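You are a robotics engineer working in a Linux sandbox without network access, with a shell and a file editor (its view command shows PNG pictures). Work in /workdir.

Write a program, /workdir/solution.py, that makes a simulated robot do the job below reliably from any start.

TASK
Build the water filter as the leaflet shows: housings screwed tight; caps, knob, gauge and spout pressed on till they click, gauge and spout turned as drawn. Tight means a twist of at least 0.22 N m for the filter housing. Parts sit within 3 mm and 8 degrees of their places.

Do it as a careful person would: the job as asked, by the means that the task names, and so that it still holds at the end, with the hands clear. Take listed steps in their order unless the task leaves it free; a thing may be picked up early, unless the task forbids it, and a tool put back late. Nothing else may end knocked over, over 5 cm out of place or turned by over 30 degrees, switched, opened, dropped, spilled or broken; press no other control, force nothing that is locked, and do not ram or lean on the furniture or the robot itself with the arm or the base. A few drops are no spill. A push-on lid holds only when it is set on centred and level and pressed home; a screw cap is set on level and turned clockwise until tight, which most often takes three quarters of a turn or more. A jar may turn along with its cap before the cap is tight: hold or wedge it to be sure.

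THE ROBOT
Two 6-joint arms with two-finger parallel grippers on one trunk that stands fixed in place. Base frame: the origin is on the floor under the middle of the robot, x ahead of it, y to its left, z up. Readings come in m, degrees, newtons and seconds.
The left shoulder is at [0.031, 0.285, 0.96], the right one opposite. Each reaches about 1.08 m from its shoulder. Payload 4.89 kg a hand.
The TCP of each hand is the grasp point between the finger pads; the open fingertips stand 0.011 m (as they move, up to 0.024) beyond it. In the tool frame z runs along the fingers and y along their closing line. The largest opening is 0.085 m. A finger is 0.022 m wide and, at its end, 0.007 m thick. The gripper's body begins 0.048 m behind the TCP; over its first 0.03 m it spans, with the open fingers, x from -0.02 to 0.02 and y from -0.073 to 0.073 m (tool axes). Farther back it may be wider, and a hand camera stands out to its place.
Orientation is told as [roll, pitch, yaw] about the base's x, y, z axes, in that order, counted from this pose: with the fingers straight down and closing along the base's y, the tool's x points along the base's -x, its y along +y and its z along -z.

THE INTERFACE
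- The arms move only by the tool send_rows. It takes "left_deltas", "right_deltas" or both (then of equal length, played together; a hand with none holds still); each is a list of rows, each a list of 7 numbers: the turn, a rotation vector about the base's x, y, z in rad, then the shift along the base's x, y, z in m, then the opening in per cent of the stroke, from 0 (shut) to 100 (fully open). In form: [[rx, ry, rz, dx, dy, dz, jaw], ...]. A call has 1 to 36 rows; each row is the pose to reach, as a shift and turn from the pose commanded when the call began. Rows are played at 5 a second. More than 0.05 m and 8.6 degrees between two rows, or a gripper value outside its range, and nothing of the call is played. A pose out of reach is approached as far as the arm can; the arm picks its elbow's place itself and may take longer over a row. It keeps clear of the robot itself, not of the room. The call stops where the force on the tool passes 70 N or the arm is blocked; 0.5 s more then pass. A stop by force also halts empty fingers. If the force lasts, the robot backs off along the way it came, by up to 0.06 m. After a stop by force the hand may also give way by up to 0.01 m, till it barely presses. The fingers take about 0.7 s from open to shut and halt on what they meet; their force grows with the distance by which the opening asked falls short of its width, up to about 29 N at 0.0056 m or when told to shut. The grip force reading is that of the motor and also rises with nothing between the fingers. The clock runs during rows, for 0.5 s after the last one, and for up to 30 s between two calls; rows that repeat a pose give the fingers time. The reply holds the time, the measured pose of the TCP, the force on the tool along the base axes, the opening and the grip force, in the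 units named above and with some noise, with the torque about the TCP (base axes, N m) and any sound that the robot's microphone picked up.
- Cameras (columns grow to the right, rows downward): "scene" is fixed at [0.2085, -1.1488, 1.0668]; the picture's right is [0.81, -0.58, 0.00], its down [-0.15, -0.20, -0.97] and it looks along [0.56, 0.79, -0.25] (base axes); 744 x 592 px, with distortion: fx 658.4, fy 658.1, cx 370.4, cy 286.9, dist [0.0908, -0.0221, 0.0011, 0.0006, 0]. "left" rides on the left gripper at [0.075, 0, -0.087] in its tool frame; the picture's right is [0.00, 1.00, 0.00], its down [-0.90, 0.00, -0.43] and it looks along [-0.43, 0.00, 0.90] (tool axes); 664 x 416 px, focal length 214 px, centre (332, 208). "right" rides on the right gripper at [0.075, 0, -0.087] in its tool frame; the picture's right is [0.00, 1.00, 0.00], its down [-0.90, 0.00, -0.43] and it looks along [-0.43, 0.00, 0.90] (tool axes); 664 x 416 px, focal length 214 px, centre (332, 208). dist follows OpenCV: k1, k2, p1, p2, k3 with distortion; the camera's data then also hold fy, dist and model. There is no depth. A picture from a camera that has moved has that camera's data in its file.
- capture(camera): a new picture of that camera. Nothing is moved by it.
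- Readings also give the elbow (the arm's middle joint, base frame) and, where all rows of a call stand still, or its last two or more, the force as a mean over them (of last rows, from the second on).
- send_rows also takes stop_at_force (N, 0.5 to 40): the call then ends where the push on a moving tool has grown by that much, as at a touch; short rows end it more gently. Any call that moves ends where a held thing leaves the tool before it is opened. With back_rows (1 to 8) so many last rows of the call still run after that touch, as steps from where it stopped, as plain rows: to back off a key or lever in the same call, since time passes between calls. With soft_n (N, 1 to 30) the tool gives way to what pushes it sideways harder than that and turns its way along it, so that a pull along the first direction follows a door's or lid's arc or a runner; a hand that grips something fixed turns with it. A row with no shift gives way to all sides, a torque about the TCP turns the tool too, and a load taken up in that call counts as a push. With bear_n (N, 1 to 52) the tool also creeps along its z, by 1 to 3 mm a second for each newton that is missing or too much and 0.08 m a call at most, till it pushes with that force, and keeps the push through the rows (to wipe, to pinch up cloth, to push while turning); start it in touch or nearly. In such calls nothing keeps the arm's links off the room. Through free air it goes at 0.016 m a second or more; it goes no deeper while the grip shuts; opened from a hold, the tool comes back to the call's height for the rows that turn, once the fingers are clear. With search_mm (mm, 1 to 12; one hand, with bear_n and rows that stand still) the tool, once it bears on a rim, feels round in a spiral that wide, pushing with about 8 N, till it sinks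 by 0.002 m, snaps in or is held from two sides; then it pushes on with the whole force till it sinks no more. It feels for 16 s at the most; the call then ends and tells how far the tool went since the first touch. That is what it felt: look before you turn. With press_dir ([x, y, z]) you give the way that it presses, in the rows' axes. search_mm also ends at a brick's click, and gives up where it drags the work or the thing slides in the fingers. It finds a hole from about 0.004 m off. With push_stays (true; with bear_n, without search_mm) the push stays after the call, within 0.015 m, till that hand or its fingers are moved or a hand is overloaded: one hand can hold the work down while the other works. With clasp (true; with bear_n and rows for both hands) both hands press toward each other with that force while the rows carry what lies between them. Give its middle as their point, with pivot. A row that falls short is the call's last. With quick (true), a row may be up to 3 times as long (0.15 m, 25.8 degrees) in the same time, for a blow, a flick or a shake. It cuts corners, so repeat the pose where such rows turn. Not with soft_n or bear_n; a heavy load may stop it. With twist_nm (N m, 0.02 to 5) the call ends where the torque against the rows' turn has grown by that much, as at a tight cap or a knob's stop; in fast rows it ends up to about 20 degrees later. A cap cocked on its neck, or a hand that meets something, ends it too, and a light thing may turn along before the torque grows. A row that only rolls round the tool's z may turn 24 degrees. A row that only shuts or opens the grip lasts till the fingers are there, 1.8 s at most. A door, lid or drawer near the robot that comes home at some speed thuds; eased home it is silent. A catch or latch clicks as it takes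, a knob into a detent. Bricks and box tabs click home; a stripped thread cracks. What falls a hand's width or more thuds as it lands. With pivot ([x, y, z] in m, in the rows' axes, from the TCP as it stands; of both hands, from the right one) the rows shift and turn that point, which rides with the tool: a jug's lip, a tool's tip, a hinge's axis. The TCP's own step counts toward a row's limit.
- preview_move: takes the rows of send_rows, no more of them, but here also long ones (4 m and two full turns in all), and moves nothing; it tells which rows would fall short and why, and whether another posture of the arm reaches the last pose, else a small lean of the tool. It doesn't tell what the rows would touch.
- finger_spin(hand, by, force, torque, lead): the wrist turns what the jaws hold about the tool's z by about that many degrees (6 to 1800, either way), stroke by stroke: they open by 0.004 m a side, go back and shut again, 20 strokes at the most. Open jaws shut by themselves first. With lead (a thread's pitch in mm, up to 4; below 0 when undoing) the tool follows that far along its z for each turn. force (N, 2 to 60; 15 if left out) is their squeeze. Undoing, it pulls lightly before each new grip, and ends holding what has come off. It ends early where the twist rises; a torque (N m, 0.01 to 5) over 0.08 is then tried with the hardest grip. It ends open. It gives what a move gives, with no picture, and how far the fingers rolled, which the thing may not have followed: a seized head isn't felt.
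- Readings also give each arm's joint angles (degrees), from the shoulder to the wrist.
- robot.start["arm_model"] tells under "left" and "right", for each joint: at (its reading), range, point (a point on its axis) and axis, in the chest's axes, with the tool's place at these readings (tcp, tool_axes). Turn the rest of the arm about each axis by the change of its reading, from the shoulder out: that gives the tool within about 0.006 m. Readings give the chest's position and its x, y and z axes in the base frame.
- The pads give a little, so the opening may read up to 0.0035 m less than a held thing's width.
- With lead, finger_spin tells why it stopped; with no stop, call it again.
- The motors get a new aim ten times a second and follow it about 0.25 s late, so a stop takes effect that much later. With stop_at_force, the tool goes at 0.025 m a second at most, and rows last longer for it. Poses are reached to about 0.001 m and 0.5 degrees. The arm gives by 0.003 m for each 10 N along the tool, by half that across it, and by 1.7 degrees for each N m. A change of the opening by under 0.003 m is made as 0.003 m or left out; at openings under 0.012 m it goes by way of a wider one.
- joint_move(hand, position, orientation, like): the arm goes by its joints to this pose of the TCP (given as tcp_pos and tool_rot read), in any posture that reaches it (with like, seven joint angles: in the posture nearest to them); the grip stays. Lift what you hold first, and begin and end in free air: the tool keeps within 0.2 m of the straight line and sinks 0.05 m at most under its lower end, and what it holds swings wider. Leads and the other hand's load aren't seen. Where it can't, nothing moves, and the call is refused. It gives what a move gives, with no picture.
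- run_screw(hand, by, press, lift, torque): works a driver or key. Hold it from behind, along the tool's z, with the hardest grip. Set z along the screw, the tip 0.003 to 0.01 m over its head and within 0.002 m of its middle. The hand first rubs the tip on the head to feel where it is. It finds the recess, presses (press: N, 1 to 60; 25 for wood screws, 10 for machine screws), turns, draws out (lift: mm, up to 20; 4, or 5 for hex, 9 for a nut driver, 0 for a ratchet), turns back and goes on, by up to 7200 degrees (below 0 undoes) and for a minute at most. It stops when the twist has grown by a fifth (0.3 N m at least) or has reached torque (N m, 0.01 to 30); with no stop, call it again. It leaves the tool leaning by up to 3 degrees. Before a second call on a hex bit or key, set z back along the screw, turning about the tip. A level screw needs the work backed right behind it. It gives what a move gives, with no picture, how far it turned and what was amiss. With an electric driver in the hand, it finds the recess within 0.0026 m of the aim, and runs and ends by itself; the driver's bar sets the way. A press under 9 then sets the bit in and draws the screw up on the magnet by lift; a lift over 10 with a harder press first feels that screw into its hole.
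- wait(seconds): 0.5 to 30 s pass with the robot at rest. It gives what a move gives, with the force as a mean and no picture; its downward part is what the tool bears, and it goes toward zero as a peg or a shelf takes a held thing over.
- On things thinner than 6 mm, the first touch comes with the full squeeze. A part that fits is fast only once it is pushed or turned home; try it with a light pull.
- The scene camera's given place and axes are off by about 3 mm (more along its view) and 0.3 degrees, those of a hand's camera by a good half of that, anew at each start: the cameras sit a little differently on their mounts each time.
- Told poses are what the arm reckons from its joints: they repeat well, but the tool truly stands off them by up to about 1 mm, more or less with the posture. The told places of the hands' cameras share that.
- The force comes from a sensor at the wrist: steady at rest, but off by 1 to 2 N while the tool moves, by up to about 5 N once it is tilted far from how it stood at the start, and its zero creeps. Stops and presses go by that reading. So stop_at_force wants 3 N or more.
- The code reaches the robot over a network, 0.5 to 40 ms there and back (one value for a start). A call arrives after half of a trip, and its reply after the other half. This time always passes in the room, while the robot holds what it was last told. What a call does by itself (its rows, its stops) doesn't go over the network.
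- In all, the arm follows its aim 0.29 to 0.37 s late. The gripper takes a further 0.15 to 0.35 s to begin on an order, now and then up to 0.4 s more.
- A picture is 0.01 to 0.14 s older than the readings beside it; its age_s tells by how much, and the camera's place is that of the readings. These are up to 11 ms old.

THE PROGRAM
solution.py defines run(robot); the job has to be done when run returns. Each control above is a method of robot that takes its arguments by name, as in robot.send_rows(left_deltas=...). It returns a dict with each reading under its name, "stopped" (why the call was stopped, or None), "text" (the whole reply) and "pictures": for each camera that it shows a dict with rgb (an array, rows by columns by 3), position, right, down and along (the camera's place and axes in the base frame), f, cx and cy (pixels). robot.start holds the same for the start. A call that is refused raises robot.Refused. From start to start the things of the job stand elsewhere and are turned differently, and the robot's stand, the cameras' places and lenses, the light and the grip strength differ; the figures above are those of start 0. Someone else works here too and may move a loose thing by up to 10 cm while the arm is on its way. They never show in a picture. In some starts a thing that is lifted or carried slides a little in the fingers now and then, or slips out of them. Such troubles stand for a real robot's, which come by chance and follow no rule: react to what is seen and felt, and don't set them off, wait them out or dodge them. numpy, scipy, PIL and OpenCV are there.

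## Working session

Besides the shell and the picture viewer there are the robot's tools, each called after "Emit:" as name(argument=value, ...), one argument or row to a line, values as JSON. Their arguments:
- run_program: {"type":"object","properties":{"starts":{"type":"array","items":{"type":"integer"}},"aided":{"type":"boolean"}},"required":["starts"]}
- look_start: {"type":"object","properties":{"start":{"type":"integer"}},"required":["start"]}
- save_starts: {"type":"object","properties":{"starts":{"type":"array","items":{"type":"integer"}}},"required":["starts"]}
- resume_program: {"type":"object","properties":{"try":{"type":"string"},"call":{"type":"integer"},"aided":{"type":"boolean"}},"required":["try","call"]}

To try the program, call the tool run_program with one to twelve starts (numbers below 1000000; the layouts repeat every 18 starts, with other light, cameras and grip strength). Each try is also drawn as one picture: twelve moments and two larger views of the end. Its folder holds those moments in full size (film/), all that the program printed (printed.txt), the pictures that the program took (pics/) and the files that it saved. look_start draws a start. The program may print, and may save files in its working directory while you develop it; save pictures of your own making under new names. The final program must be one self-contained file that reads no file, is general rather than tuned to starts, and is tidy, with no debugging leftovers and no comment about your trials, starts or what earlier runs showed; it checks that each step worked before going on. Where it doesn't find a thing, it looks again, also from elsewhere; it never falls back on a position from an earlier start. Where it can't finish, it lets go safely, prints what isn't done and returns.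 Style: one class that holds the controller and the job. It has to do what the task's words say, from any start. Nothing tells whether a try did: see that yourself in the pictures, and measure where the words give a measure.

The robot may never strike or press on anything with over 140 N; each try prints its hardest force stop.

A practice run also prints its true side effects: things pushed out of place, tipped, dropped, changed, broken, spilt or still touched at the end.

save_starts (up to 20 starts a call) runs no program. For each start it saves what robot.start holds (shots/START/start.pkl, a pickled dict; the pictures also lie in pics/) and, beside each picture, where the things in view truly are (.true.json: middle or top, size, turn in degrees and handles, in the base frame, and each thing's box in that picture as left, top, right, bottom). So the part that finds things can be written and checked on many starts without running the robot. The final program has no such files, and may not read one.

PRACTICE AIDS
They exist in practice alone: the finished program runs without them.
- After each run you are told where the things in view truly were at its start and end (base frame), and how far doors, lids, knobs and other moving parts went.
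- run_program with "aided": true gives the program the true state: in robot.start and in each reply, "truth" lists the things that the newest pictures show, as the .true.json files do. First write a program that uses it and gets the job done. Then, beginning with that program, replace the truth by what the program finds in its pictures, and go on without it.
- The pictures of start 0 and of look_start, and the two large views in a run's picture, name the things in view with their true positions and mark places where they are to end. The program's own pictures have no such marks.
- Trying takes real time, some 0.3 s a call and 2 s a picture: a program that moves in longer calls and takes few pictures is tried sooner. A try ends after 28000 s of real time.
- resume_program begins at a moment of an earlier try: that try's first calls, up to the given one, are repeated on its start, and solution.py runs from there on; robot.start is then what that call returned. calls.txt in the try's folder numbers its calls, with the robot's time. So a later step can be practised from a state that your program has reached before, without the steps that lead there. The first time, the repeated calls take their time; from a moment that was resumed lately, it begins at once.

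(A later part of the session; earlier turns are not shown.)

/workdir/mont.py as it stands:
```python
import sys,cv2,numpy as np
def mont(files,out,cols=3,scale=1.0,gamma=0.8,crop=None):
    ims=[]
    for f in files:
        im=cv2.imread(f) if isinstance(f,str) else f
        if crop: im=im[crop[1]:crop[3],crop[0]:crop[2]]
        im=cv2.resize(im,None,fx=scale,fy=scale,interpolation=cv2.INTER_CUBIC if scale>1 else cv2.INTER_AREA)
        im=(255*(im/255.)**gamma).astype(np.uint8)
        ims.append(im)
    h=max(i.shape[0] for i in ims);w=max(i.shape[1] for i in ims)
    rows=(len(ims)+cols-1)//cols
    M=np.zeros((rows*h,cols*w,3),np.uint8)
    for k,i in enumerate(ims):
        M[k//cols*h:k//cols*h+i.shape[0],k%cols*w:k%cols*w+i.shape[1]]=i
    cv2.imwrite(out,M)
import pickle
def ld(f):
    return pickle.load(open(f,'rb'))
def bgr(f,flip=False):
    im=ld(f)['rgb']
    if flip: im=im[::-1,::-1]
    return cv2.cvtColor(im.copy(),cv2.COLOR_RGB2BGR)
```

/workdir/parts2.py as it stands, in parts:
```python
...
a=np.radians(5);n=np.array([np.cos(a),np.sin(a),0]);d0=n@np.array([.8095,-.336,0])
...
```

Emit:
run_program(
  starts=[1,2,3,4,5,6,7,8,15,16,17,18],
  aided=true,
)

```text
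start 1: the program ran to its end; ended at 67 s after 61 calls; force stops 0; side effects: none; picture: runs/015_start1/film.png
truly, at the start (base frame, m): water filter base middle [0.689, -0.156, 0.736], turned -92.0 degrees; seal ring middle [0.608, -0.576, 0.728], turned 0.0 degrees; sediment cartridge middle [0.653, 0.18, 0.764], turned -177.0 degrees; centring ring middle [0.58, 0.262, 0.724], turned -177.0 degrees; seal ring middle [0.608, -0.49, 0.728], turned 0.0 degrees; carbon cartridge middle [0.657, 0.094, 0.764], turned -177.0 degrees; centring ring middle [0.585, 0.177, 0.724], turned -177.0 degrees; seal ring middle [0.608, -0.404, 0.728], turned 0.0 degrees; mineral cartridge middle [0.648, 0.266, 0.764], turned -177.0 degrees; centring ring middle [0.589, 0.091, 0.724], turned -177.0 degrees; drip tray middle [0.752, -0.5, 0.73], turned 0.0 degrees; drip grid middle [0.77, -0.663, 0.727], turned -108.0 degrees; filter housing middle [0.728, 0.27, 0.771], turned -177.0 degrees; drain cap middle [0.68, -0.495, 0.727], turned 0.0 degrees; filter housing middle [0.732, 0.184, 0.771], turned -177.0 degrees; drain cap middle [0.688, -0.656, 0.719], turned 21.0 degrees
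truly, at the end (base frame, m): water filter base middle [0.689, -0.156, 0.736], turned -92.0 degrees; seal ring middle [0.608, -0.576, 0.728], turned 0.0 degrees; sediment cartridge middle [0.653, 0.18, 0.764], turned -177.0 degrees; centring ring middle [0.58, 0.262, 0.724], turned -177.0 degrees; seal ring middle [0.608, -0.49, 0.728], turned 0.0 degrees; carbon cartridge middle [0.657, 0.094, 0.764], turned -177.0 degrees; centring ring middle [0.585, 0.177, 0.724], turned -177.0 degrees; seal ring middle [0.608, -0.404, 0.728], turned 0.0 degrees; mineral cartridge middle [0.648, 0.266, 0.764], turned -177.0 degrees; centring ring middle [0.589, 0.091, 0.724], turned -177.0 degrees; drip tray middle [0.752, -0.5, 0.73], turned 0.0 degrees; drip grid middle [0.77, -0.663, 0.727], turned -108.0 degrees; filter housing middle [0.728, 0.27, 0.771], turned -177.0 degrees; drain cap middle [0.68, -0.495, 0.727], turned 0.0 degrees; filter housing middle [0.732, 0.184, 0.771], turned -177.0 degrees; drain cap middle [0.688, -0.656, 0.719], turned 21.0 degrees

start 2: the program ran to its end; ended at 69 s after 61 calls; force stops 0; side effects: none; picture: runs/015_start2/film.png
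truly, at the start (base frame, m): water filter base middle [0.864, -0.106, 0.736], turned -92.0 degrees; seal ring middle [0.758, -0.526, 0.728], turned 0.0 degrees; sediment cartridge middle [0.815, 0.257, 0.764], turned 179.0 degrees; centring ring middle [0.748, 0.344, 0.724], turned 179.0 degrees; seal ring middle [0.758, -0.44, 0.728], turned 0.0 degrees; carbon cartridge middle [0.814, 0.171, 0.764], turned 179.0 degrees; centring ring middle [0.747, 0.258, 0.724], turned 179.0 degrees; seal ring middle [0.758, -0.354, 0.728], turned 0.0 degrees; mineral cartridge middle [0.816, 0.343, 0.764], turned 179.0 degrees; centring ring middle [0.746, 0.172, 0.724], turned 179.0 degrees; drip tray middle [0.902, -0.45, 0.73], turned 0.0 degrees; drip grid middle [0.847, -0.564, 0.736], turned -94.0 degrees; filter housing middle [0.896, 0.342, 0.771], turned 179.0 degrees; drain cap middle [0.83, -0.445, 0.727], turned 0.0 degrees; filter housing middle [0.895, 0.256, 0.771], turned 179.0 degrees; drain cap middle [0.791, -0.628, 0.719], turned 172.0 degrees
truly, at the end (base frame, m): water filter base middle [0.864, -0.106, 0.736], turned -92.0 degrees; seal ring middle [0.758, -0.526, 0.728], turned 0.0 degrees; sediment cartridge middle [0.815, 0.257, 0.764], turned 179.0 degrees; centring ring middle [0.748, 0.344, 0.724], turned 179.0 degrees; seal ring middle [0.758, -0.44, 0.728], turned 0.0 degrees; carbon cartridge middle [0.814, 0.171, 0.764], turned 179.0 degrees; centring ring middle [0.747, 0.258, 0.724], turned 179.0 degrees; seal ring middle [0.758, -0.354, 0.728], turned 0.0 degrees; mineral cartridge middle [0.816, 0.343, 0.764], turned 179.0 degrees; centring ring middle [0.746, 0.172, 0.724], turned 179.0 degrees; drip tray middle [0.902, -0.45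, 0.73], turned 0.0 degrees; drip grid middle [0.847, -0.564, 0.736], turned -94.0 degrees; filter housing middle [0.896, 0.342, 0.771], turned 179.0 degrees; drain cap middle [0.83, -0.445, 0.727], turned 0.0 degrees; filter housing middle [0.895, 0.256, 0.771], turned 179.0 degrees; drain cap middle [0.791, -0.628, 0.719], turned 172.0 degrees

start 3: the program ran to its end; ended at 67 s after 61 calls; force stops 0; side effects: none; picture: runs/015_start3/film.png
truly, at the start (base frame, m): water filter base middle [0.76, -0.05, 0.736], turned -90.0 degrees; seal ring middle [0.659, -0.47, 0.728], turned -2.0 degrees; sediment cartridge middle [0.697, 0.319, 0.764], turned 179.0 degrees; centring ring middle [0.63, 0.406, 0.724], turned 179.0 degrees; seal ring middle [0.663, -0.384, 0.728], turned -2.0 degrees; carbon cartridge middle [0.695, 0.233, 0.764], turned 179.0 degrees; centring ring middle [0.629, 0.32, 0.724], turned 179.0 degrees; seal ring middle [0.667, -0.298, 0.728], turned -2.0 degrees; mineral cartridge middle [0.698, 0.405, 0.764], turned 179.0 degrees; centring ring middle [0.627, 0.234, 0.724], turned 179.0 degrees; drip tray middle [0.806, -0.4, 0.73], turned -2.0 degrees; drip grid middle [0.822, -0.508, 0.737], turned 26.0 degrees; filter housing middle [0.778, 0.403, 0.771], turned 179.0 degrees; drain cap middle [0.735, -0.392, 0.727], turned -2.0 degrees; filter housing middle [0.777, 0.317, 0.771], turned 179.0 degrees; drain cap middle [0.778, -0.615, 0.719], turned 73.0 degrees
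truly, at the end (base frame, m): water filter base middle [0.76, -0.05, 0.736], turned -90.0 degrees; seal ring middle [0.659, -0.47, 0.728], turned -2.0 degrees; sediment cartridge middle [0.697, 0.319, 0.764], turned 179.0 degrees; centring ring middle [0.63, 0.406, 0.724], turned 179.0 degrees; seal ring middle [0.663, -0.384, 0.728], turned -2.0 degrees; carbon cartridge middle [0.695, 0.233, 0.764], turned 179.0 degrees; centring ring middle [0.629, 0.32, 0.724], turned 179.0 degrees; seal ring middle [0.667, -0.298, 0.728], turned -2.0 degrees; mineral cartridge middle [0.698, 0.405, 0.764], turned 179.0 degrees; centring ring middle [0.627, 0.234, 0.724], turned 179.0 degrees; drip tray middle [0.806, -0.4, 0.73], turned -2.0 degrees; drip grid middle [0.822, -0.508, 0.737], turned 26.0 degrees; filter housing middle [0.778, 0.403, 0.771], turned 179.0 degrees; drain cap middle [0.735, -0.392, 0.727], turned -2.0 degrees; filter housing middle [0.777, 0.317, 0.771], turned 179.0 degrees; drain cap middle [0.778, -0.615, 0.719], turned 73.0 degrees

start 4: the program ran to its end; ended at 67 s after 61 calls; force stops 0; side effects: none; picture: runs/015_start4/film.png
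truly, at the start (base frame, m): water filter base middle [0.73, -0.102, 0.736], turned -90.0 degrees; seal ring middle [0.621, -0.519, 0.728], turned -3.0 degrees; sediment cartridge middle [0.668, 0.24, 0.764], turned -180.0 degrees; centring ring middle [0.6, 0.326, 0.724], turned 180.0 degrees; seal ring middle [0.625, -0.433, 0.728], turned -3.0 degrees; carbon cartridge middle [0.668, 0.154, 0.764], turned -180.0 degrees; centring ring middle [0.6, 0.24, 0.724], turned 180.0 degrees; seal ring middle [0.629, -0.347, 0.728], turned -3.0 degrees; mineral cartridge middle [0.668, 0.326, 0.764], turned 180.0 degrees; centring ring middle [0.6, 0.154, 0.724], turned 180.0 degrees; drip tray middle [0.768, -0.45, 0.73], turned -3.0 degrees; drip grid middle [0.697, -0.564, 0.736], turned 78.0 degrees; filter housing middle [0.748, 0.326, 0.771], turned 180.0 degrees; drain cap middle [0.697, -0.442, 0.727], turned -3.0 degrees; filter housing middle [0.748, 0.24, 0.771], turned 180.0 degrees; drain cap middle [0.709, -0.668, 0.719], turned 40.0 degrees
truly, at the end (base frame, m): water filter base middle [0.73, -0.102, 0.736], turned -90.0 degrees; seal ring middle [0.621, -0.519, 0.728], turned -3.0 degrees; sediment cartridge middle [0.668, 0.24, 0.764], turned -180.0 degrees; centring ring middle [0.6, 0.326, 0.724], turned 180.0 degrees; seal ring middle [0.625, -0.433, 0.728], turned -3.0 degrees; carbon cartridge middle [0.668, 0.154, 0.764], turned -180.0 degrees; centring ring middle [0.6, 0.24, 0.724], turned 180.0 degrees; seal ring middle [0.629, -0.347, 0.728], turned -3.0 degrees; mineral cartridge middle [0.668, 0.326, 0.764], turned 180.0 degrees; centring ring middle [0.6, 0.154, 0.724], turned 180.0 degrees; drip tray middle [0.768, -0.45, 0.73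], turned -3.0 degrees; drip grid middle [0.697, -0.564, 0.736], turned 78.0 degrees; filter housing middle [0.748, 0.326, 0.771], turned 180.0 degrees; drain cap middle [0.697, -0.442, 0.727], turned -3.0 degrees; filter housing middle [0.748, 0.24, 0.771], turned 180.0 degrees; drain cap middle [0.709, -0.668, 0.719], turned 40.0 degrees

start 5: the program ran to its end; ended at 68 s after 61 calls; force stops 0; side effects: none; picture: runs/015_start5/film.png
truly, at the start (base frame, m): water filter base middle [0.706, -0.098, 0.736], turned -86.0 degrees; seal ring middle [0.608, -0.526, 0.728], turned 0.0 degrees; sediment cartridge middle [0.668, 0.24, 0.764], turned 180.0 degrees; centring ring middle [0.6, 0.326, 0.724], turned 180.0 degrees; seal ring middle [0.608, -0.44, 0.728], turned 0.0 degrees; carbon cartridge middle [0.668, 0.154, 0.764], turned 180.0 degrees; centring ring middle [0.6, 0.24, 0.724], turned 180.0 degrees; seal ring middle [0.608, -0.354, 0.728], turned 0.0 degrees; mineral cartridge middle [0.668, 0.326, 0.764], turned 180.0 degrees; centring ring middle [0.6, 0.154, 0.724], turned 180.0 degrees; drip tray middle [0.752, -0.45, 0.73], turned 0.0 degrees; drip grid middle [0.665, -0.594, 0.727], turned 92.0 degrees; filter housing middle [0.748, 0.326, 0.771], turned 180.0 degrees; drain cap middle [0.68, -0.445, 0.727], turned 0.0 degrees; filter housing middle [0.748, 0.24, 0.771], turned 180.0 degrees; drain cap middle [0.696, -0.507, 0.727], turned 71.0 degrees
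truly, at the end (base frame, m): water filter base middle [0.706, -0.098, 0.736], turned -86.0 degrees; seal ring middle [0.608, -0.526, 0.728], turned 0.0 degrees; sediment cartridge middle [0.668, 0.24, 0.764], turned 180.0 degrees; centring ring middle [0.6, 0.326, 0.724], turned 180.0 degrees; seal ring middle [0.608, -0.44, 0.728], turned 0.0 degrees; carbon cartridge middle [0.668, 0.154, 0.764], turned 180.0 degrees; centring ring middle [0.6, 0.24, 0.724], turned 180.0 degrees; seal ring middle [0.608, -0.354, 0.728], turned 0.0 degrees; mineral cartridge middle [0.668, 0.326, 0.764], turned 180.0 degrees; centring ring middle [0.6, 0.154, 0.724], turned 180.0 degrees; drip tray middle [0.752, -0.45, 0.73], turned 0.0 degrees; drip grid middle [0.665, -0.594, 0.727], turned 92.0 degrees; filter housing middle [0.748, 0.326, 0.771], turned 180.0 degrees; drain cap middle [0.68, -0.445, 0.727], turned 0.0 degrees; filter housing middle [0.748, 0.24, 0.771], turned 180.0 degrees; drain cap middle [0.696, -0.507, 0.727], turned 71.0 degrees

start 6: the program ran to its end; ended at 71 s after 61 calls; force stops 0; side effects: none; picture: runs/015_start6/film.png
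truly, at the start (base frame, m): water filter base middle [0.798, -0.061, 0.736], turned -93.0 degrees; seal ring middle [0.708, -0.476, 0.728], turned 0.0 degrees; sediment cartridge middle [0.763, 0.289, 0.764], turned -176.0 degrees; centring ring middle [0.689, 0.37, 0.724], turned -176.0 degrees; seal ring middle [0.708, -0.39, 0.728], turned 0.0 degrees; carbon cartridge middle [0.769, 0.203, 0.764], turned -176.0 degrees; centring ring middle [0.695, 0.284, 0.724], turned -176.0 degrees; seal ring middle [0.708, -0.304, 0.728], turned 0.0 degrees; mineral cartridge middle [0.757, 0.375, 0.764], turned -176.0 degrees; centring ring middle [0.701, 0.199, 0.724], turned -176.0 degrees; drip tray middle [0.852, -0.4, 0.73], turned 0.0 degrees; drip grid middle [0.812, -0.604, 0.727], turned -154.0 degrees; filter housing middle [0.837, 0.38, 0.771], turned -176.0 degrees; drain cap middle [0.78, -0.395, 0.727], turned 0.0 degrees; filter housing middle [0.843, 0.294, 0.771], turned -176.0 degrees; drain cap middle [0.875, -0.574, 0.719], turned -84.0 degrees
truly, at the end (base frame, m): water filter base middle [0.798, -0.061, 0.736], turned -93.0 degrees; seal ring middle [0.708, -0.476, 0.728], turned 0.0 degrees; sediment cartridge middle [0.763, 0.289, 0.764], turned -176.0 degrees; centring ring middle [0.689, 0.37, 0.724], turned -176.0 degrees; seal ring middle [0.708, -0.39, 0.728], turned 0.0 degrees; carbon cartridge middle [0.769, 0.203, 0.764], turned -176.0 degrees; centring ring middle [0.695, 0.284, 0.724], turned -176.0 degrees; seal ring middle [0.708, -0.304, 0.728], turned 0.0 degrees; mineral cartridge middle [0.757, 0.375, 0.764], turned -176.0 degrees; centring ring middle [0.701, 0.199, 0.724], turned -176.0 degrees; drip tray middle [0.852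, -0.4, 0.73], turned 0.0 degrees; drip grid middle [0.812, -0.604, 0.727], turned -154.0 degrees; filter housing middle [0.837, 0.38, 0.771], turned -176.0 degrees; drain cap middle [0.78, -0.395, 0.727], turned 0.0 degrees; filter housing middle [0.843, 0.294, 0.771], turned -176.0 degrees; drain cap middle [0.875, -0.574, 0.719], turned -84.0 degrees

start 7: the program ran to its end; ended at 70 s after 61 calls; force stops 0; side effects: none; picture: runs/015_start7/film.png
truly, at the start (base frame, m): water filter base middle [0.732, 0.053, 0.736], turned -93.0 degrees; seal ring middle [0.658, -0.376, 0.728], turned 0.0 degrees; sediment cartridge middle [0.706, 0.406, 0.764], turned -179.0 degrees; centring ring middle [0.637, 0.491, 0.724], turned -179.0 degrees; seal ring middle [0.658, -0.29, 0.728], turned 0.0 degrees; carbon cartridge middle [0.708, 0.32, 0.764], turned -179.0 degrees; centring ring middle [0.638, 0.405, 0.724], turned -179.0 degrees; seal ring middle [0.658, -0.204, 0.728], turned 0.0 degrees; mineral cartridge middle [0.705, 0.492, 0.764], turned -179.0 degrees; centring ring middle [0.64, 0.319, 0.724], turned -179.0 degrees; drip tray middle [0.802, -0.3, 0.73], turned 0.0 degrees; drip grid middle [0.771, -0.41, 0.736], turned -1.0 degrees; filter housing middle [0.785, 0.494, 0.771], turned -179.0 degrees; drain cap middle [0.73, -0.295, 0.727], turned 0.0 degrees; filter housing middle [0.786, 0.408, 0.771], turned -179.0 degrees; drain cap middle [0.815, -0.486, 0.719], turned -6.0 degrees
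truly, at the end (base frame, m): water filter base middle [0.732, 0.053, 0.736], turned -93.0 degrees; seal ring middle [0.658, -0.376, 0.728], turned 0.0 degrees; sediment cartridge middle [0.706, 0.406, 0.764], turned -179.0 degrees; centring ring middle [0.637, 0.491, 0.724], turned -179.0 degrees; seal ring middle [0.658, -0.29, 0.728], turned 0.0 degrees; carbon cartridge middle [0.708, 0.32, 0.764], turned -179.0 degrees; centring ring middle [0.638, 0.405, 0.724], turned -179.0 degrees; seal ring middle [0.658, -0.204, 0.728], turned 0.0 degrees; mineral cartridge middle [0.705, 0.492, 0.764], turned -179.0 degrees; centring ring middle [0.64, 0.319, 0.724], turned -179.0 degrees; drip tray middle [0.802, -0.3, 0.73], turned 0.0 degrees; drip grid middle [0.771, -0.41, 0.736], turned -1.0 degrees; filter housing middle [0.785, 0.494, 0.771], turned -179.0 degrees; drain cap middle [0.73, -0.295, 0.727], turned 0.0 degrees; filter housing middle [0.786, 0.408, 0.771], turned -179.0 degrees; drain cap middle [0.815, -0.486, 0.719], turned -6.0 degrees

start 8: the program ran to its end; ended at 73 s after 61 calls; force stops 0; side effects: none; picture: runs/015_start8/film.png
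truly, at the start (base frame, m): water filter base middle [0.682, -0.106, 0.736], turned -95.0 degrees; seal ring middle [0.601, -0.525, 0.728], turned 1.0 degrees; sediment cartridge middle [0.662, 0.263, 0.764], turned -174.0 degrees; centring ring middle [0.585, 0.341, 0.724], turned -174.0 degrees; seal ring middle [0.6, -0.44, 0.728], turned 1.0 degrees; carbon cartridge middle [0.671, 0.177, 0.764], turned -174.0 degrees; centring ring middle [0.594, 0.255, 0.724], turned -174.0 degrees; seal ring middle [0.599, -0.354, 0.728], turned 1.0 degrees; mineral cartridge middle [0.652, 0.348, 0.764], turned -174.0 degrees; centring ring middle [0.603, 0.17, 0.724], turned -174.0 degrees; drip tray middle [0.744, -0.448, 0.73], turned 1.0 degrees; drip grid middle [0.736, -0.62, 0.727], turned 116.0 degrees; filter housing middle [0.732, 0.357, 0.771], turned -174.0 degrees; drain cap middle [0.672, -0.444, 0.727], turned 1.0 degrees; filter housing middle [0.741, 0.271, 0.771], turned -174.0 degrees; drain cap middle [0.616, -0.603, 0.719], turned -108.0 degrees
truly, at the end (base frame, m): water filter base middle [0.682, -0.106, 0.736], turned -95.0 degrees; seal ring middle [0.601, -0.525, 0.728], turned 1.0 degrees; sediment cartridge middle [0.662, 0.263, 0.764], turned -174.0 degrees; centring ring middle [0.585, 0.341, 0.724], turned -174.0 degrees; seal ring middle [0.6, -0.44, 0.728], turned 1.0 degrees; carbon cartridge middle [0.671, 0.177, 0.764], turned -174.0 degrees; centring ring middle [0.594, 0.255, 0.724], turned -174.0 degrees; seal ring middle [0.599, -0.354, 0.728], turned 1.0 degrees; mineral cartridge middle [0.652, 0.348, 0.764], turned -174.0 degrees; centring ring middle [0.603, 0.17, 0.724], turned -174.0 degrees; drip tray middle [0.744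, -0.448, 0.73], turned 1.0 degrees; drip grid middle [0.736, -0.62, 0.727], turned 116.0 degrees; filter housing middle [0.732, 0.357, 0.771], turned -174.0 degrees; drain cap middle [0.672, -0.444, 0.727], turned 1.0 degrees; filter housing middle [0.741, 0.271, 0.771], turned -174.0 degrees; drain cap middle [0.616, -0.603, 0.719], turned -108.0 degrees

start 15: the program ran to its end; ended at 68 s after 61 calls; force stops 0; side effects: none; picture: runs/015_start15/film.png
truly, at the start (base frame, m): water filter base middle [0.735, -0.157, 0.736], turned -89.0 degrees; seal ring middle [0.608, -0.576, 0.728], turned 0.0 degrees; sediment cartridge middle [0.668, 0.203, 0.764], turned 177.0 degrees; centring ring middle [0.604, 0.293, 0.724], turned 177.0 degrees; seal ring middle [0.608, -0.49, 0.728], turned 0.0 degrees; carbon cartridge middle [0.663, 0.117, 0.764], turned 177.0 degrees; centring ring middle [0.6, 0.207, 0.724], turned 177.0 degrees; seal ring middle [0.608, -0.404, 0.728], turned 0.0 degrees; mineral cartridge middle [0.672, 0.289, 0.764], turned 177.0 degrees; centring ring middle [0.595, 0.121, 0.724], turned 177.0 degrees; drip tray middle [0.752, -0.5, 0.73], turned 0.0 degrees; drip grid middle [0.679, -0.551, 0.736], turned -89.0 degrees; filter housing middle [0.752, 0.285, 0.771], turned 177.0 degrees; drain cap middle [0.68, -0.495, 0.727], turned 0.0 degrees; filter housing middle [0.748, 0.199, 0.771], turned 177.0 degrees; drain cap middle [0.679, -0.659, 0.718], turned 31.0 degrees
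truly, at the end (base frame, m): water filter base middle [0.735, -0.157, 0.736], turned -89.0 degrees; seal ring middle [0.608, -0.576, 0.728], turned 0.0 degrees; sediment cartridge middle [0.668, 0.203, 0.764], turned 177.0 degrees; centring ring middle [0.604, 0.293, 0.724], turned 177.0 degrees; seal ring middle [0.608, -0.49, 0.728], turned 0.0 degrees; carbon cartridge middle [0.663, 0.117, 0.764], turned 177.0 degrees; centring ring middle [0.6, 0.207, 0.724], turned 177.0 degrees; seal ring middle [0.608, -0.404, 0.728], turned 0.0 degrees; mineral cartridge middle [0.672, 0.289, 0.764], turned 177.0 degrees; centring ring middle [0.595, 0.121, 0.724], turned 177.0 degrees; drip tray middle [0.752, -0.5, 0.73], turned 0.0 degrees; drip grid middle [0.679, -0.551, 0.736], turned -89.0 degrees; filter housing middle [0.752, 0.285, 0.771], turned 177.0 degrees; drain cap middle [0.68, -0.495, 0.727], turned 0.0 degrees; filter housing middle [0.748, 0.199, 0.771], turned 177.0 degrees; drain cap middle [0.679, -0.659, 0.718], turned 31.0 degrees

start 16: the program ran to its end; ended at 70 s after 61 calls; force stops 0; side effects: none; picture: runs/015_start16/film.png
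truly, at the start (base frame, m): water filter base middle [0.812, -0.109, 0.736], turned -87.0 degrees; seal ring middle [0.708, -0.526, 0.728], turned 0.0 degrees; sediment cartridge middle [0.758, 0.242, 0.764], turned 176.0 degrees; centring ring middle [0.697, 0.333, 0.724], turned 176.0 degrees; seal ring middle [0.708, -0.44, 0.728], turned 0.0 degrees; carbon cartridge middle [0.752, 0.156, 0.764], turned 176.0 degrees; centring ring middle [0.69, 0.247, 0.724], turned 176.0 degrees; seal ring middle [0.708, -0.354, 0.728], turned 0.0 degrees; mineral cartridge middle [0.764, 0.328, 0.764], turned 176.0 degrees; centring ring middle [0.684, 0.161, 0.724], turned 176.0 degrees; drip tray middle [0.852, -0.45, 0.73], turned 0.0 degrees; drip grid middle [0.75, -0.616, 0.727], turned 44.0 degrees; filter housing middle [0.844, 0.322, 0.771], turned 176.0 degrees; drain cap middle [0.78, -0.445, 0.727], turned 0.0 degrees; filter housing middle [0.838, 0.236, 0.771], turned 176.0 degrees; drain cap middle [0.859, -0.619, 0.719], turned 12.0 degrees
truly, at the end (base frame, m): water filter base middle [0.812, -0.109, 0.736], turned -87.0 degrees; seal ring middle [0.708, -0.526, 0.728], turned 0.0 degrees; sediment cartridge middle [0.758, 0.242, 0.764], turned 176.0 degrees; centring ring middle [0.697, 0.333, 0.724], turned 176.0 degrees; seal ring middle [0.708, -0.44, 0.728], turned 0.0 degrees; carbon cartridge middle [0.752, 0.156, 0.764], turned 176.0 degrees; centring ring middle [0.69, 0.247, 0.724], turned 176.0 degrees; seal ring middle [0.708, -0.354, 0.728], turned 0.0 degrees; mineral cartridge middle [0.764, 0.328, 0.764], turned 176.0 degrees; centring ring middle [0.684, 0.161, 0.724], turned 176.0 degrees; drip tray middle [0.852, -0.45, 0.73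], turned 0.0 degrees; drip grid middle [0.75, -0.616, 0.727], turned 44.0 degrees; filter housing middle [0.844, 0.322, 0.771], turned 176.0 degrees; drain cap middle [0.78, -0.445, 0.727], turned 0.0 degrees; filter housing middle [0.838, 0.236, 0.771], turned 176.0 degrees; drain cap middle [0.859, -0.619, 0.719], turned 12.0 degrees

start 17: the program ran to its end; ended at 72 s after 61 calls; force stops 0; side effects: none; picture: runs/015_start17/film.png
truly, at the start (base frame, m): water filter base middle [0.701, -0.012, 0.736], turned -91.0 degrees; seal ring middle [0.628, -0.432, 0.728], turned -1.0 degrees; sediment cartridge middle [0.649, 0.356, 0.764], turned -178.0 degrees; centring ring middle [0.578, 0.44, 0.724], turned -178.0 degrees; seal ring middle [0.629, -0.346, 0.728], turned -1.0 degrees; carbon cartridge middle [0.651, 0.27, 0.764], turned -178.0 degrees; centring ring middle [0.581, 0.354, 0.724], turned -178.0 degrees; seal ring middle [0.63, -0.26, 0.728], turned -1.0 degrees; mineral cartridge middle [0.646, 0.442, 0.764], turned -178.0 degrees; centring ring middle [0.583, 0.268, 0.724], turned -178.0 degrees; drip tray middle [0.773, -0.358, 0.73], turned -1.0 degrees; drip grid middle [0.759, -0.5, 0.732], turned -12.0 degrees; filter housing middle [0.726, 0.444, 0.771], turned -178.0 degrees; drain cap middle [0.701, -0.352, 0.727], turned -1.0 degrees; filter housing middle [0.729, 0.358, 0.771], turned -178.0 degrees; drain cap middle [0.546, -0.37, 0.719], turned 149.0 degrees
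truly, at the end (base frame, m): water filter base middle [0.701, -0.012, 0.736], turned -91.0 degrees; seal ring middle [0.628, -0.432, 0.728], turned -1.0 degrees; sediment cartridge middle [0.649, 0.356, 0.764], turned -178.0 degrees; centring ring middle [0.578, 0.44, 0.724], turned -178.0 degrees; seal ring middle [0.629, -0.346, 0.728], turned -1.0 degrees; carbon cartridge middle [0.651, 0.27, 0.764], turned -178.0 degrees; centring ring middle [0.581, 0.354, 0.724], turned -178.0 degrees; seal ring middle [0.63, -0.26, 0.728], turned -1.0 degrees; mineral cartridge middle [0.646, 0.442, 0.764], turned -178.0 degrees; centring ring middle [0.583, 0.268, 0.724], turned -178.0 degrees; drip tray middle [0.773, -0.358, 0.73], turned -1.0 degrees; drip grid middle [0.759, -0.5, 0.732], turned -12.0 degrees; filter housing middle [0.726, 0.444, 0.771], turned -178.0 degrees; drain cap middle [0.701, -0.352, 0.727], turned -1.0 degrees; filter housing middle [0.729, 0.358, 0.771], turned -178.0 degrees; drain cap middle [0.546, -0.37, 0.719], turned 149.0 degrees

start 18: the program ran to its end; ended at 68 s after 61 calls; force stops 0; side effects: none; picture: runs/015_start18/film.png
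truly, at the start (base frame, m): water filter base middle [0.767, -0.091, 0.736], turned -93.0 degrees; seal ring middle [0.681, -0.522, 0.728], turned 5.0 degrees; sediment cartridge middle [0.695, 0.246, 0.764], turned -179.0 degrees; centring ring middle [0.626, 0.331, 0.724], turned -179.0 degrees; seal ring middle [0.674, -0.436, 0.728], turned 5.0 degrees; carbon cartridge middle [0.697, 0.16, 0.764], turned -179.0 degrees; centring ring middle [0.627, 0.245, 0.724], turned -179.0 degrees; seal ring middle [0.667, -0.35, 0.728], turned 5.0 degrees; mineral cartridge middle [0.694, 0.332, 0.764], turned -179.0 degrees; centring ring middle [0.629, 0.159, 0.724], turned -179.0 degrees; drip tray middle [0.818, -0.434, 0.73], turned 5.0 degrees; drip grid middle [0.732, -0.636, 0.727], turned -147.0 degrees; filter housing middle [0.774, 0.333, 0.771], turned -179.0 degrees; drain cap middle [0.746, -0.435, 0.727], turned 5.0 degrees; filter housing middle [0.775, 0.247, 0.771], turned -179.0 degrees; drain cap middle [0.647, -0.594, 0.719], turned -175.0 degrees
truly, at the end (base frame, m): water filter base middle [0.767, -0.091, 0.736], turned -93.0 degrees; seal ring middle [0.681, -0.522, 0.728], turned 5.0 degrees; sediment cartridge middle [0.695, 0.246, 0.764], turned -179.0 degrees; centring ring middle [0.626, 0.331, 0.724], turned -179.0 degrees; seal ring middle [0.674, -0.436, 0.728], turned 5.0 degrees; carbon cartridge middle [0.697, 0.16, 0.764], turned -179.0 degrees; centring ring middle [0.627, 0.245, 0.724], turned -179.0 degrees; seal ring middle [0.667, -0.35, 0.728], turned 5.0 degrees; mineral cartridge middle [0.694, 0.332, 0.764], turned -179.0 degrees; centring ring middle [0.629, 0.159, 0.724], turned -179.0 degrees; drip tray middle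 [0.818, -0.434, 0.73], turned 5.0 degrees; drip grid middle [0.732, -0.636, 0.727], turned -147.0 degrees; filter housing middle [0.774, 0.333, 0.771], turned -179.0 degrees; drain cap middle [0.746, -0.435, 0.727], turned 5.0 degrees; filter housing middle [0.775, 0.247, 0.771], turned -179.0 degrees; drain cap middle [0.647, -0.594, 0.719], turned -175.0 degrees
```

```bash
cd /workdir; for r in runs/015* runs/016*; do echo $r $(cat $r/log.txt | cut -c1-130); done
```

```text
runs/015_start1 wall 23:19:08 wall 23:21:37
runs/015_start15 wall 23:16:49 wall 23:19:27
runs/015_start16 wall 23:17:56 wall 23:20:38
runs/015_start17 wall 23:19:11 wall 23:21:48
runs/015_start18 wall 23:17:54 wall 23:20:35
runs/015_start2 wall 23:16:49 wall 23:19:29
runs/015_start3 wall 23:19:08 wall 23:21:41
runs/015_start4 wall 23:16:47 wall 23:19:23
runs/015_start5 wall 23:19:13 wall 23:21:43
runs/015_start6 wall 23:17:53 wall 23:20:36
runs/015_start7 wall 23:16:49 wall 23:19:28
runs/015_start8 wall 23:17:55 wall 23:20:41
runs/016*cat: 'runs/016*/log.txt': No such file or directory
```

```bash
cd /workdir; python -c "
from mont import *
r='runs/015_start8/'
mont([bgr(r+n+'.pkl',True) for n in ['sl1','sl2','sr4','sr3','sr2','sr1']],'v/a.png',2,1,0.7)
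"
```

```text
(no output)
```

View /workdir/v/a.png

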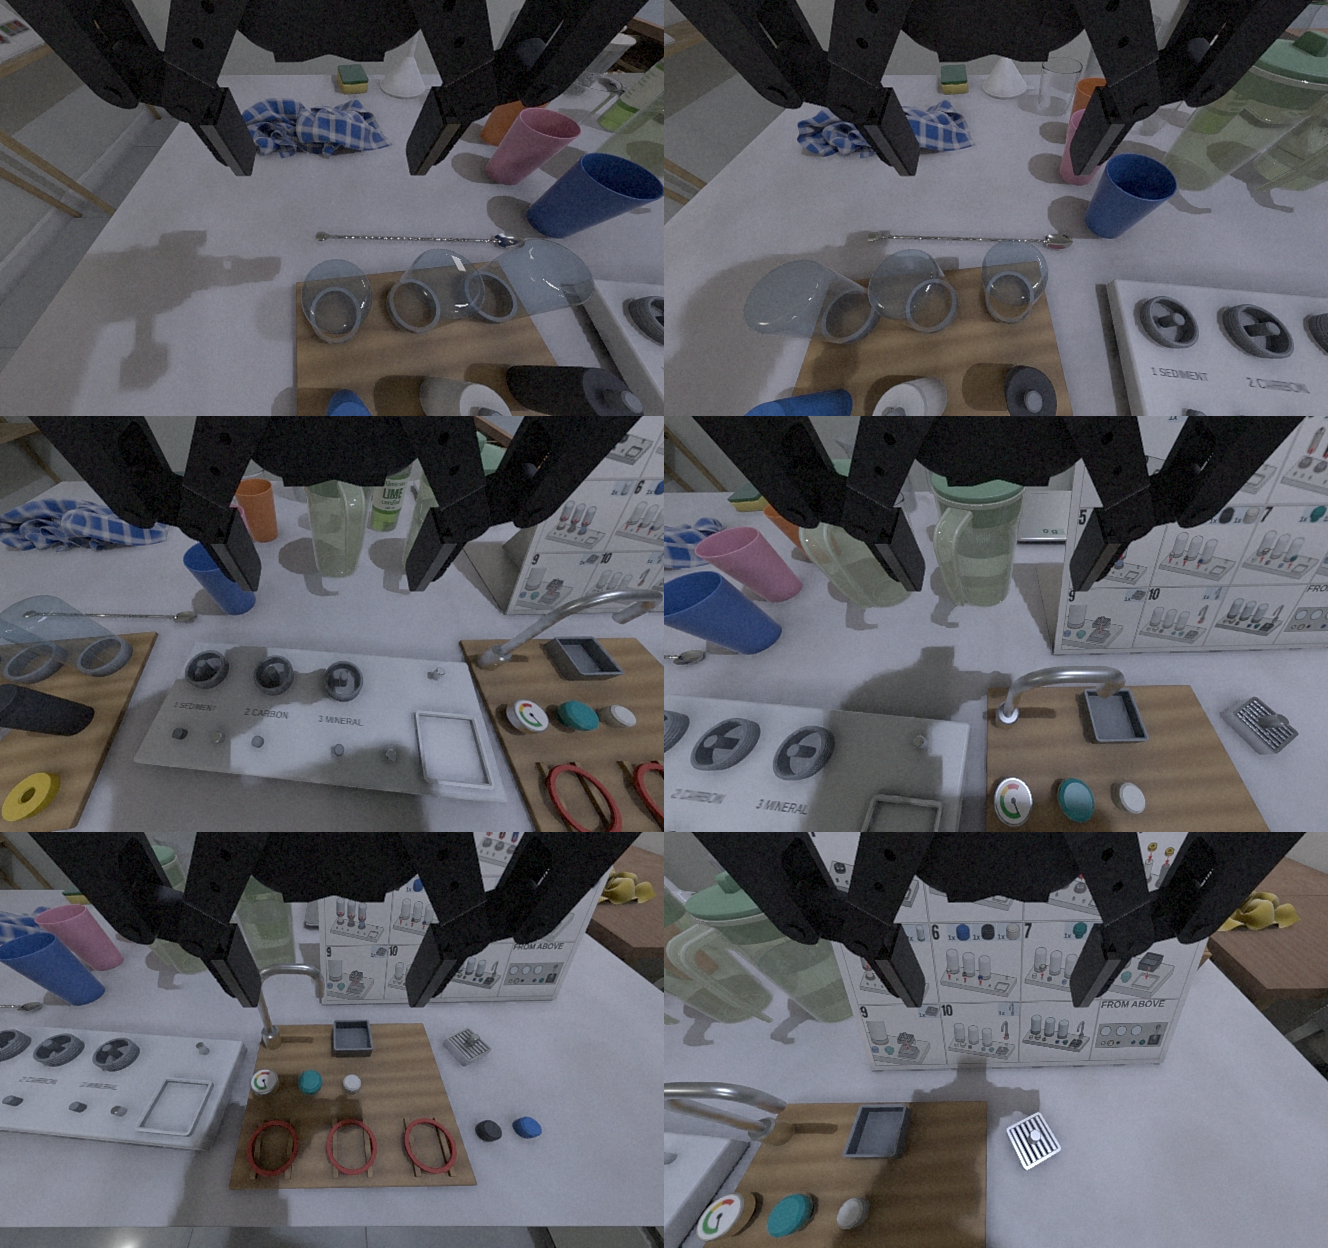

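```bash
cd /workdir; python -c "
from mont import *
r='runs/015_start2/'
mont([bgr(r+n+'.pkl',True)[110:330,202:462] for n in ['gauge','wcap','seal','tray','spout1','spout2','grid1','kcap','hous0','hous1','cart','ring']],'v/a.png',4,1.5,0.7)
"; cat parts2.py | head -60
```

```text
from vis import *
from mont import *
import ba,geo
np.set_printoptions(precision=2,suppress=True,linewidth=150)
R=pickle.load(open('R.pkl','rb'))
def back(c,u,v,n,d0):
    d=c['A'].T@np.r_[(np.array([u,v])-c['c'])/c['f'],1];return c['pos']+d*(d0-c['pos']@n)/(d@n)
c=R['r_spout']
def tube(P,r,eye):
    T=np.gradient(P,axis=0);T/=np.linalg.norm(T,axis=1,keepdims=True);N=np.cross(T,P-eye);N/=np.linalg.norm(N,axis=1,keepdims=True)
    return np.vstack([np.c_[P+r*N,T],np.c_[P-r*N,T]])
def spout(x,c):
    X,Y,yaw,H,Lr,R1,R2,r,cr,cz=x;a=np.radians(yaw);D=np.array([np.cos(a),np.sin(a),0])
    t=np.linspace(0,np.pi/2,8)
    pts=[(0,z) for z in np.linspace(cz+8,H-R1-3,12)]+list(zip(R1-R1*np.cos(t),H-R1+R1*np.sin(t)))+[(s,H) for s in np.linspace(R1+2,Lr-R2-2,4)]+list(zip(Lr-R2+R2*np.sin(t),H-R2+R2*np.cos(t)))+[(Lr,z) for z in np.linspace(H-R2-3,H-R2-14,4)]
    P=np.array([np.array([X,Y,719+z])+s*D for s,z in pts])/1000
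    return c,np.vstack([tube(P,r/1000,c['pos']),outline((X/1000,Y/1000),cr/1000,.719,.719+cz/1000,c['pos'],24)]),None
a=np.radians(5);n=np.array([np.cos(a),np.sin(a),0]);d0=n@np.array([.8095,-.336,0])
for nm,u,v in(('collar top',366,235),('pipe top',333,326.5),('down',305,305),('tip',305.5,292),('pipe',365,290)): print(nm,back(c,u,v,n,d0)*1000)
cams=[R[k] for k in('r_spout','r_board','b_all','b_b0','b_side')]
x,e=gfit(spout,[807.5,-318,-85,131,70,30,14,4.8,11,30],[3,3,3,4,4,5,5,1,1,4],cams,(8,6,5,4,3,2,1.5));print(x,e)
ims=[draw(k,spout(x,k)[1],3,box=1) for k in cams[:3]]
def cyl(x,c): return c,np.vstack([outline(x[:2]/1000,x[2]/1000,x[3]/1000,x[4]/1000,c['pos'],36),arc(x[:2]/1000,x[5]/1000,x[4]/1000)]),None
cams=[R[n] for n in('r_board','r_seal2','r_gauge','r_spout','b_f0','b_b0')]
x,e=gfit(cyl,[736.5,-322.5,17,730,743,15],[2,2,1,2,2,1],cams,(4,3,2,1.5,1.5));print('gauge',x,e)
ims+=[draw(k,cyl(x,k)[1],5,box=1) for k in cams[2:4]]
def square(cx,cy,yaw,h,z,n=10):
    k=[(1,1),(-1,1),(-1,-1),(1,-1)];a=np.radians(yaw);Q=np.array([[np.cos(a),-np.sin(a)],[np.sin(a),np.cos(a)]])
    P=[np.r_[(np.array([cx,cy])+Q@np.array(q)*h),z]/1000 for q in k]
    return np.vstack([seg(P[j],P[(j+1)%4],n)[1:-1] for j in range(4)])
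def tray(x,c): return c,np.vstack([square(*x[:3],x[3],x[5]),square(*x[:3],x[4],x[5])]),None
cams=[R[n] for n in('r_board','r_tray','r_spout','r_small')]
x,e=gfit(tray,[818,-434,5,27,24.5,741],[2,2,2,1,1,2],cams,(3,2,1.5,1.5));print('tray',x,e)
def grid(x,c): return c,np.vstack([square(*x[:3],x[3],x[4]),arc(x[:2]/1000,x[5]/1000,x[6]/1000)]),None
cams=[R[n] for n in('r_board','r_grid','r_cap','r_spout')]
x,e=gfit(grid,[732,-636,-147,23,728,5.5,745],[2,2,2,1,3,1,2],cams,(4,3,2,1.5,1.5));print('grid',x,e)
ims+=[draw(k,grid(x,k)[1],5,box=1) for k in cams[1:4]]
mont([i[:480,:520] for i in ims[:5]],'v/a.png',5,.7,1)
# dial colours
c=R['r_gauge']
x,e=gfit(cyl,[736.5,-322.5,17,730,743,15],[2,2,1,2,2,1],[R[n] for n in('r_board','r_seal2','r_gauge','r_spout','b_f0','b_b0')],(4,3,2,1.5,1.5))
for k in('r_gauge','b_b0'):
  c=R[k];out=[]
  for a in range(0,360,6):
    r=np.linspace(.0095,.0115,3);P=np.c_[x[0]/1000+r*np.cos(np.radians(a)),x[1]/1000+r*np.sin(np.radians(a)),np.full(3,x[4]/1000)]
    q=pr(c,P).astype(np.float32);v=cv2.remap(c['rgb'],q[None,:,0],q[None,:,1],cv2.INTER_LINEAR)[0].mean(0);out.append('%d:%d,%d,%d'%(a,*v))
  print(k,' '.join(out))
```

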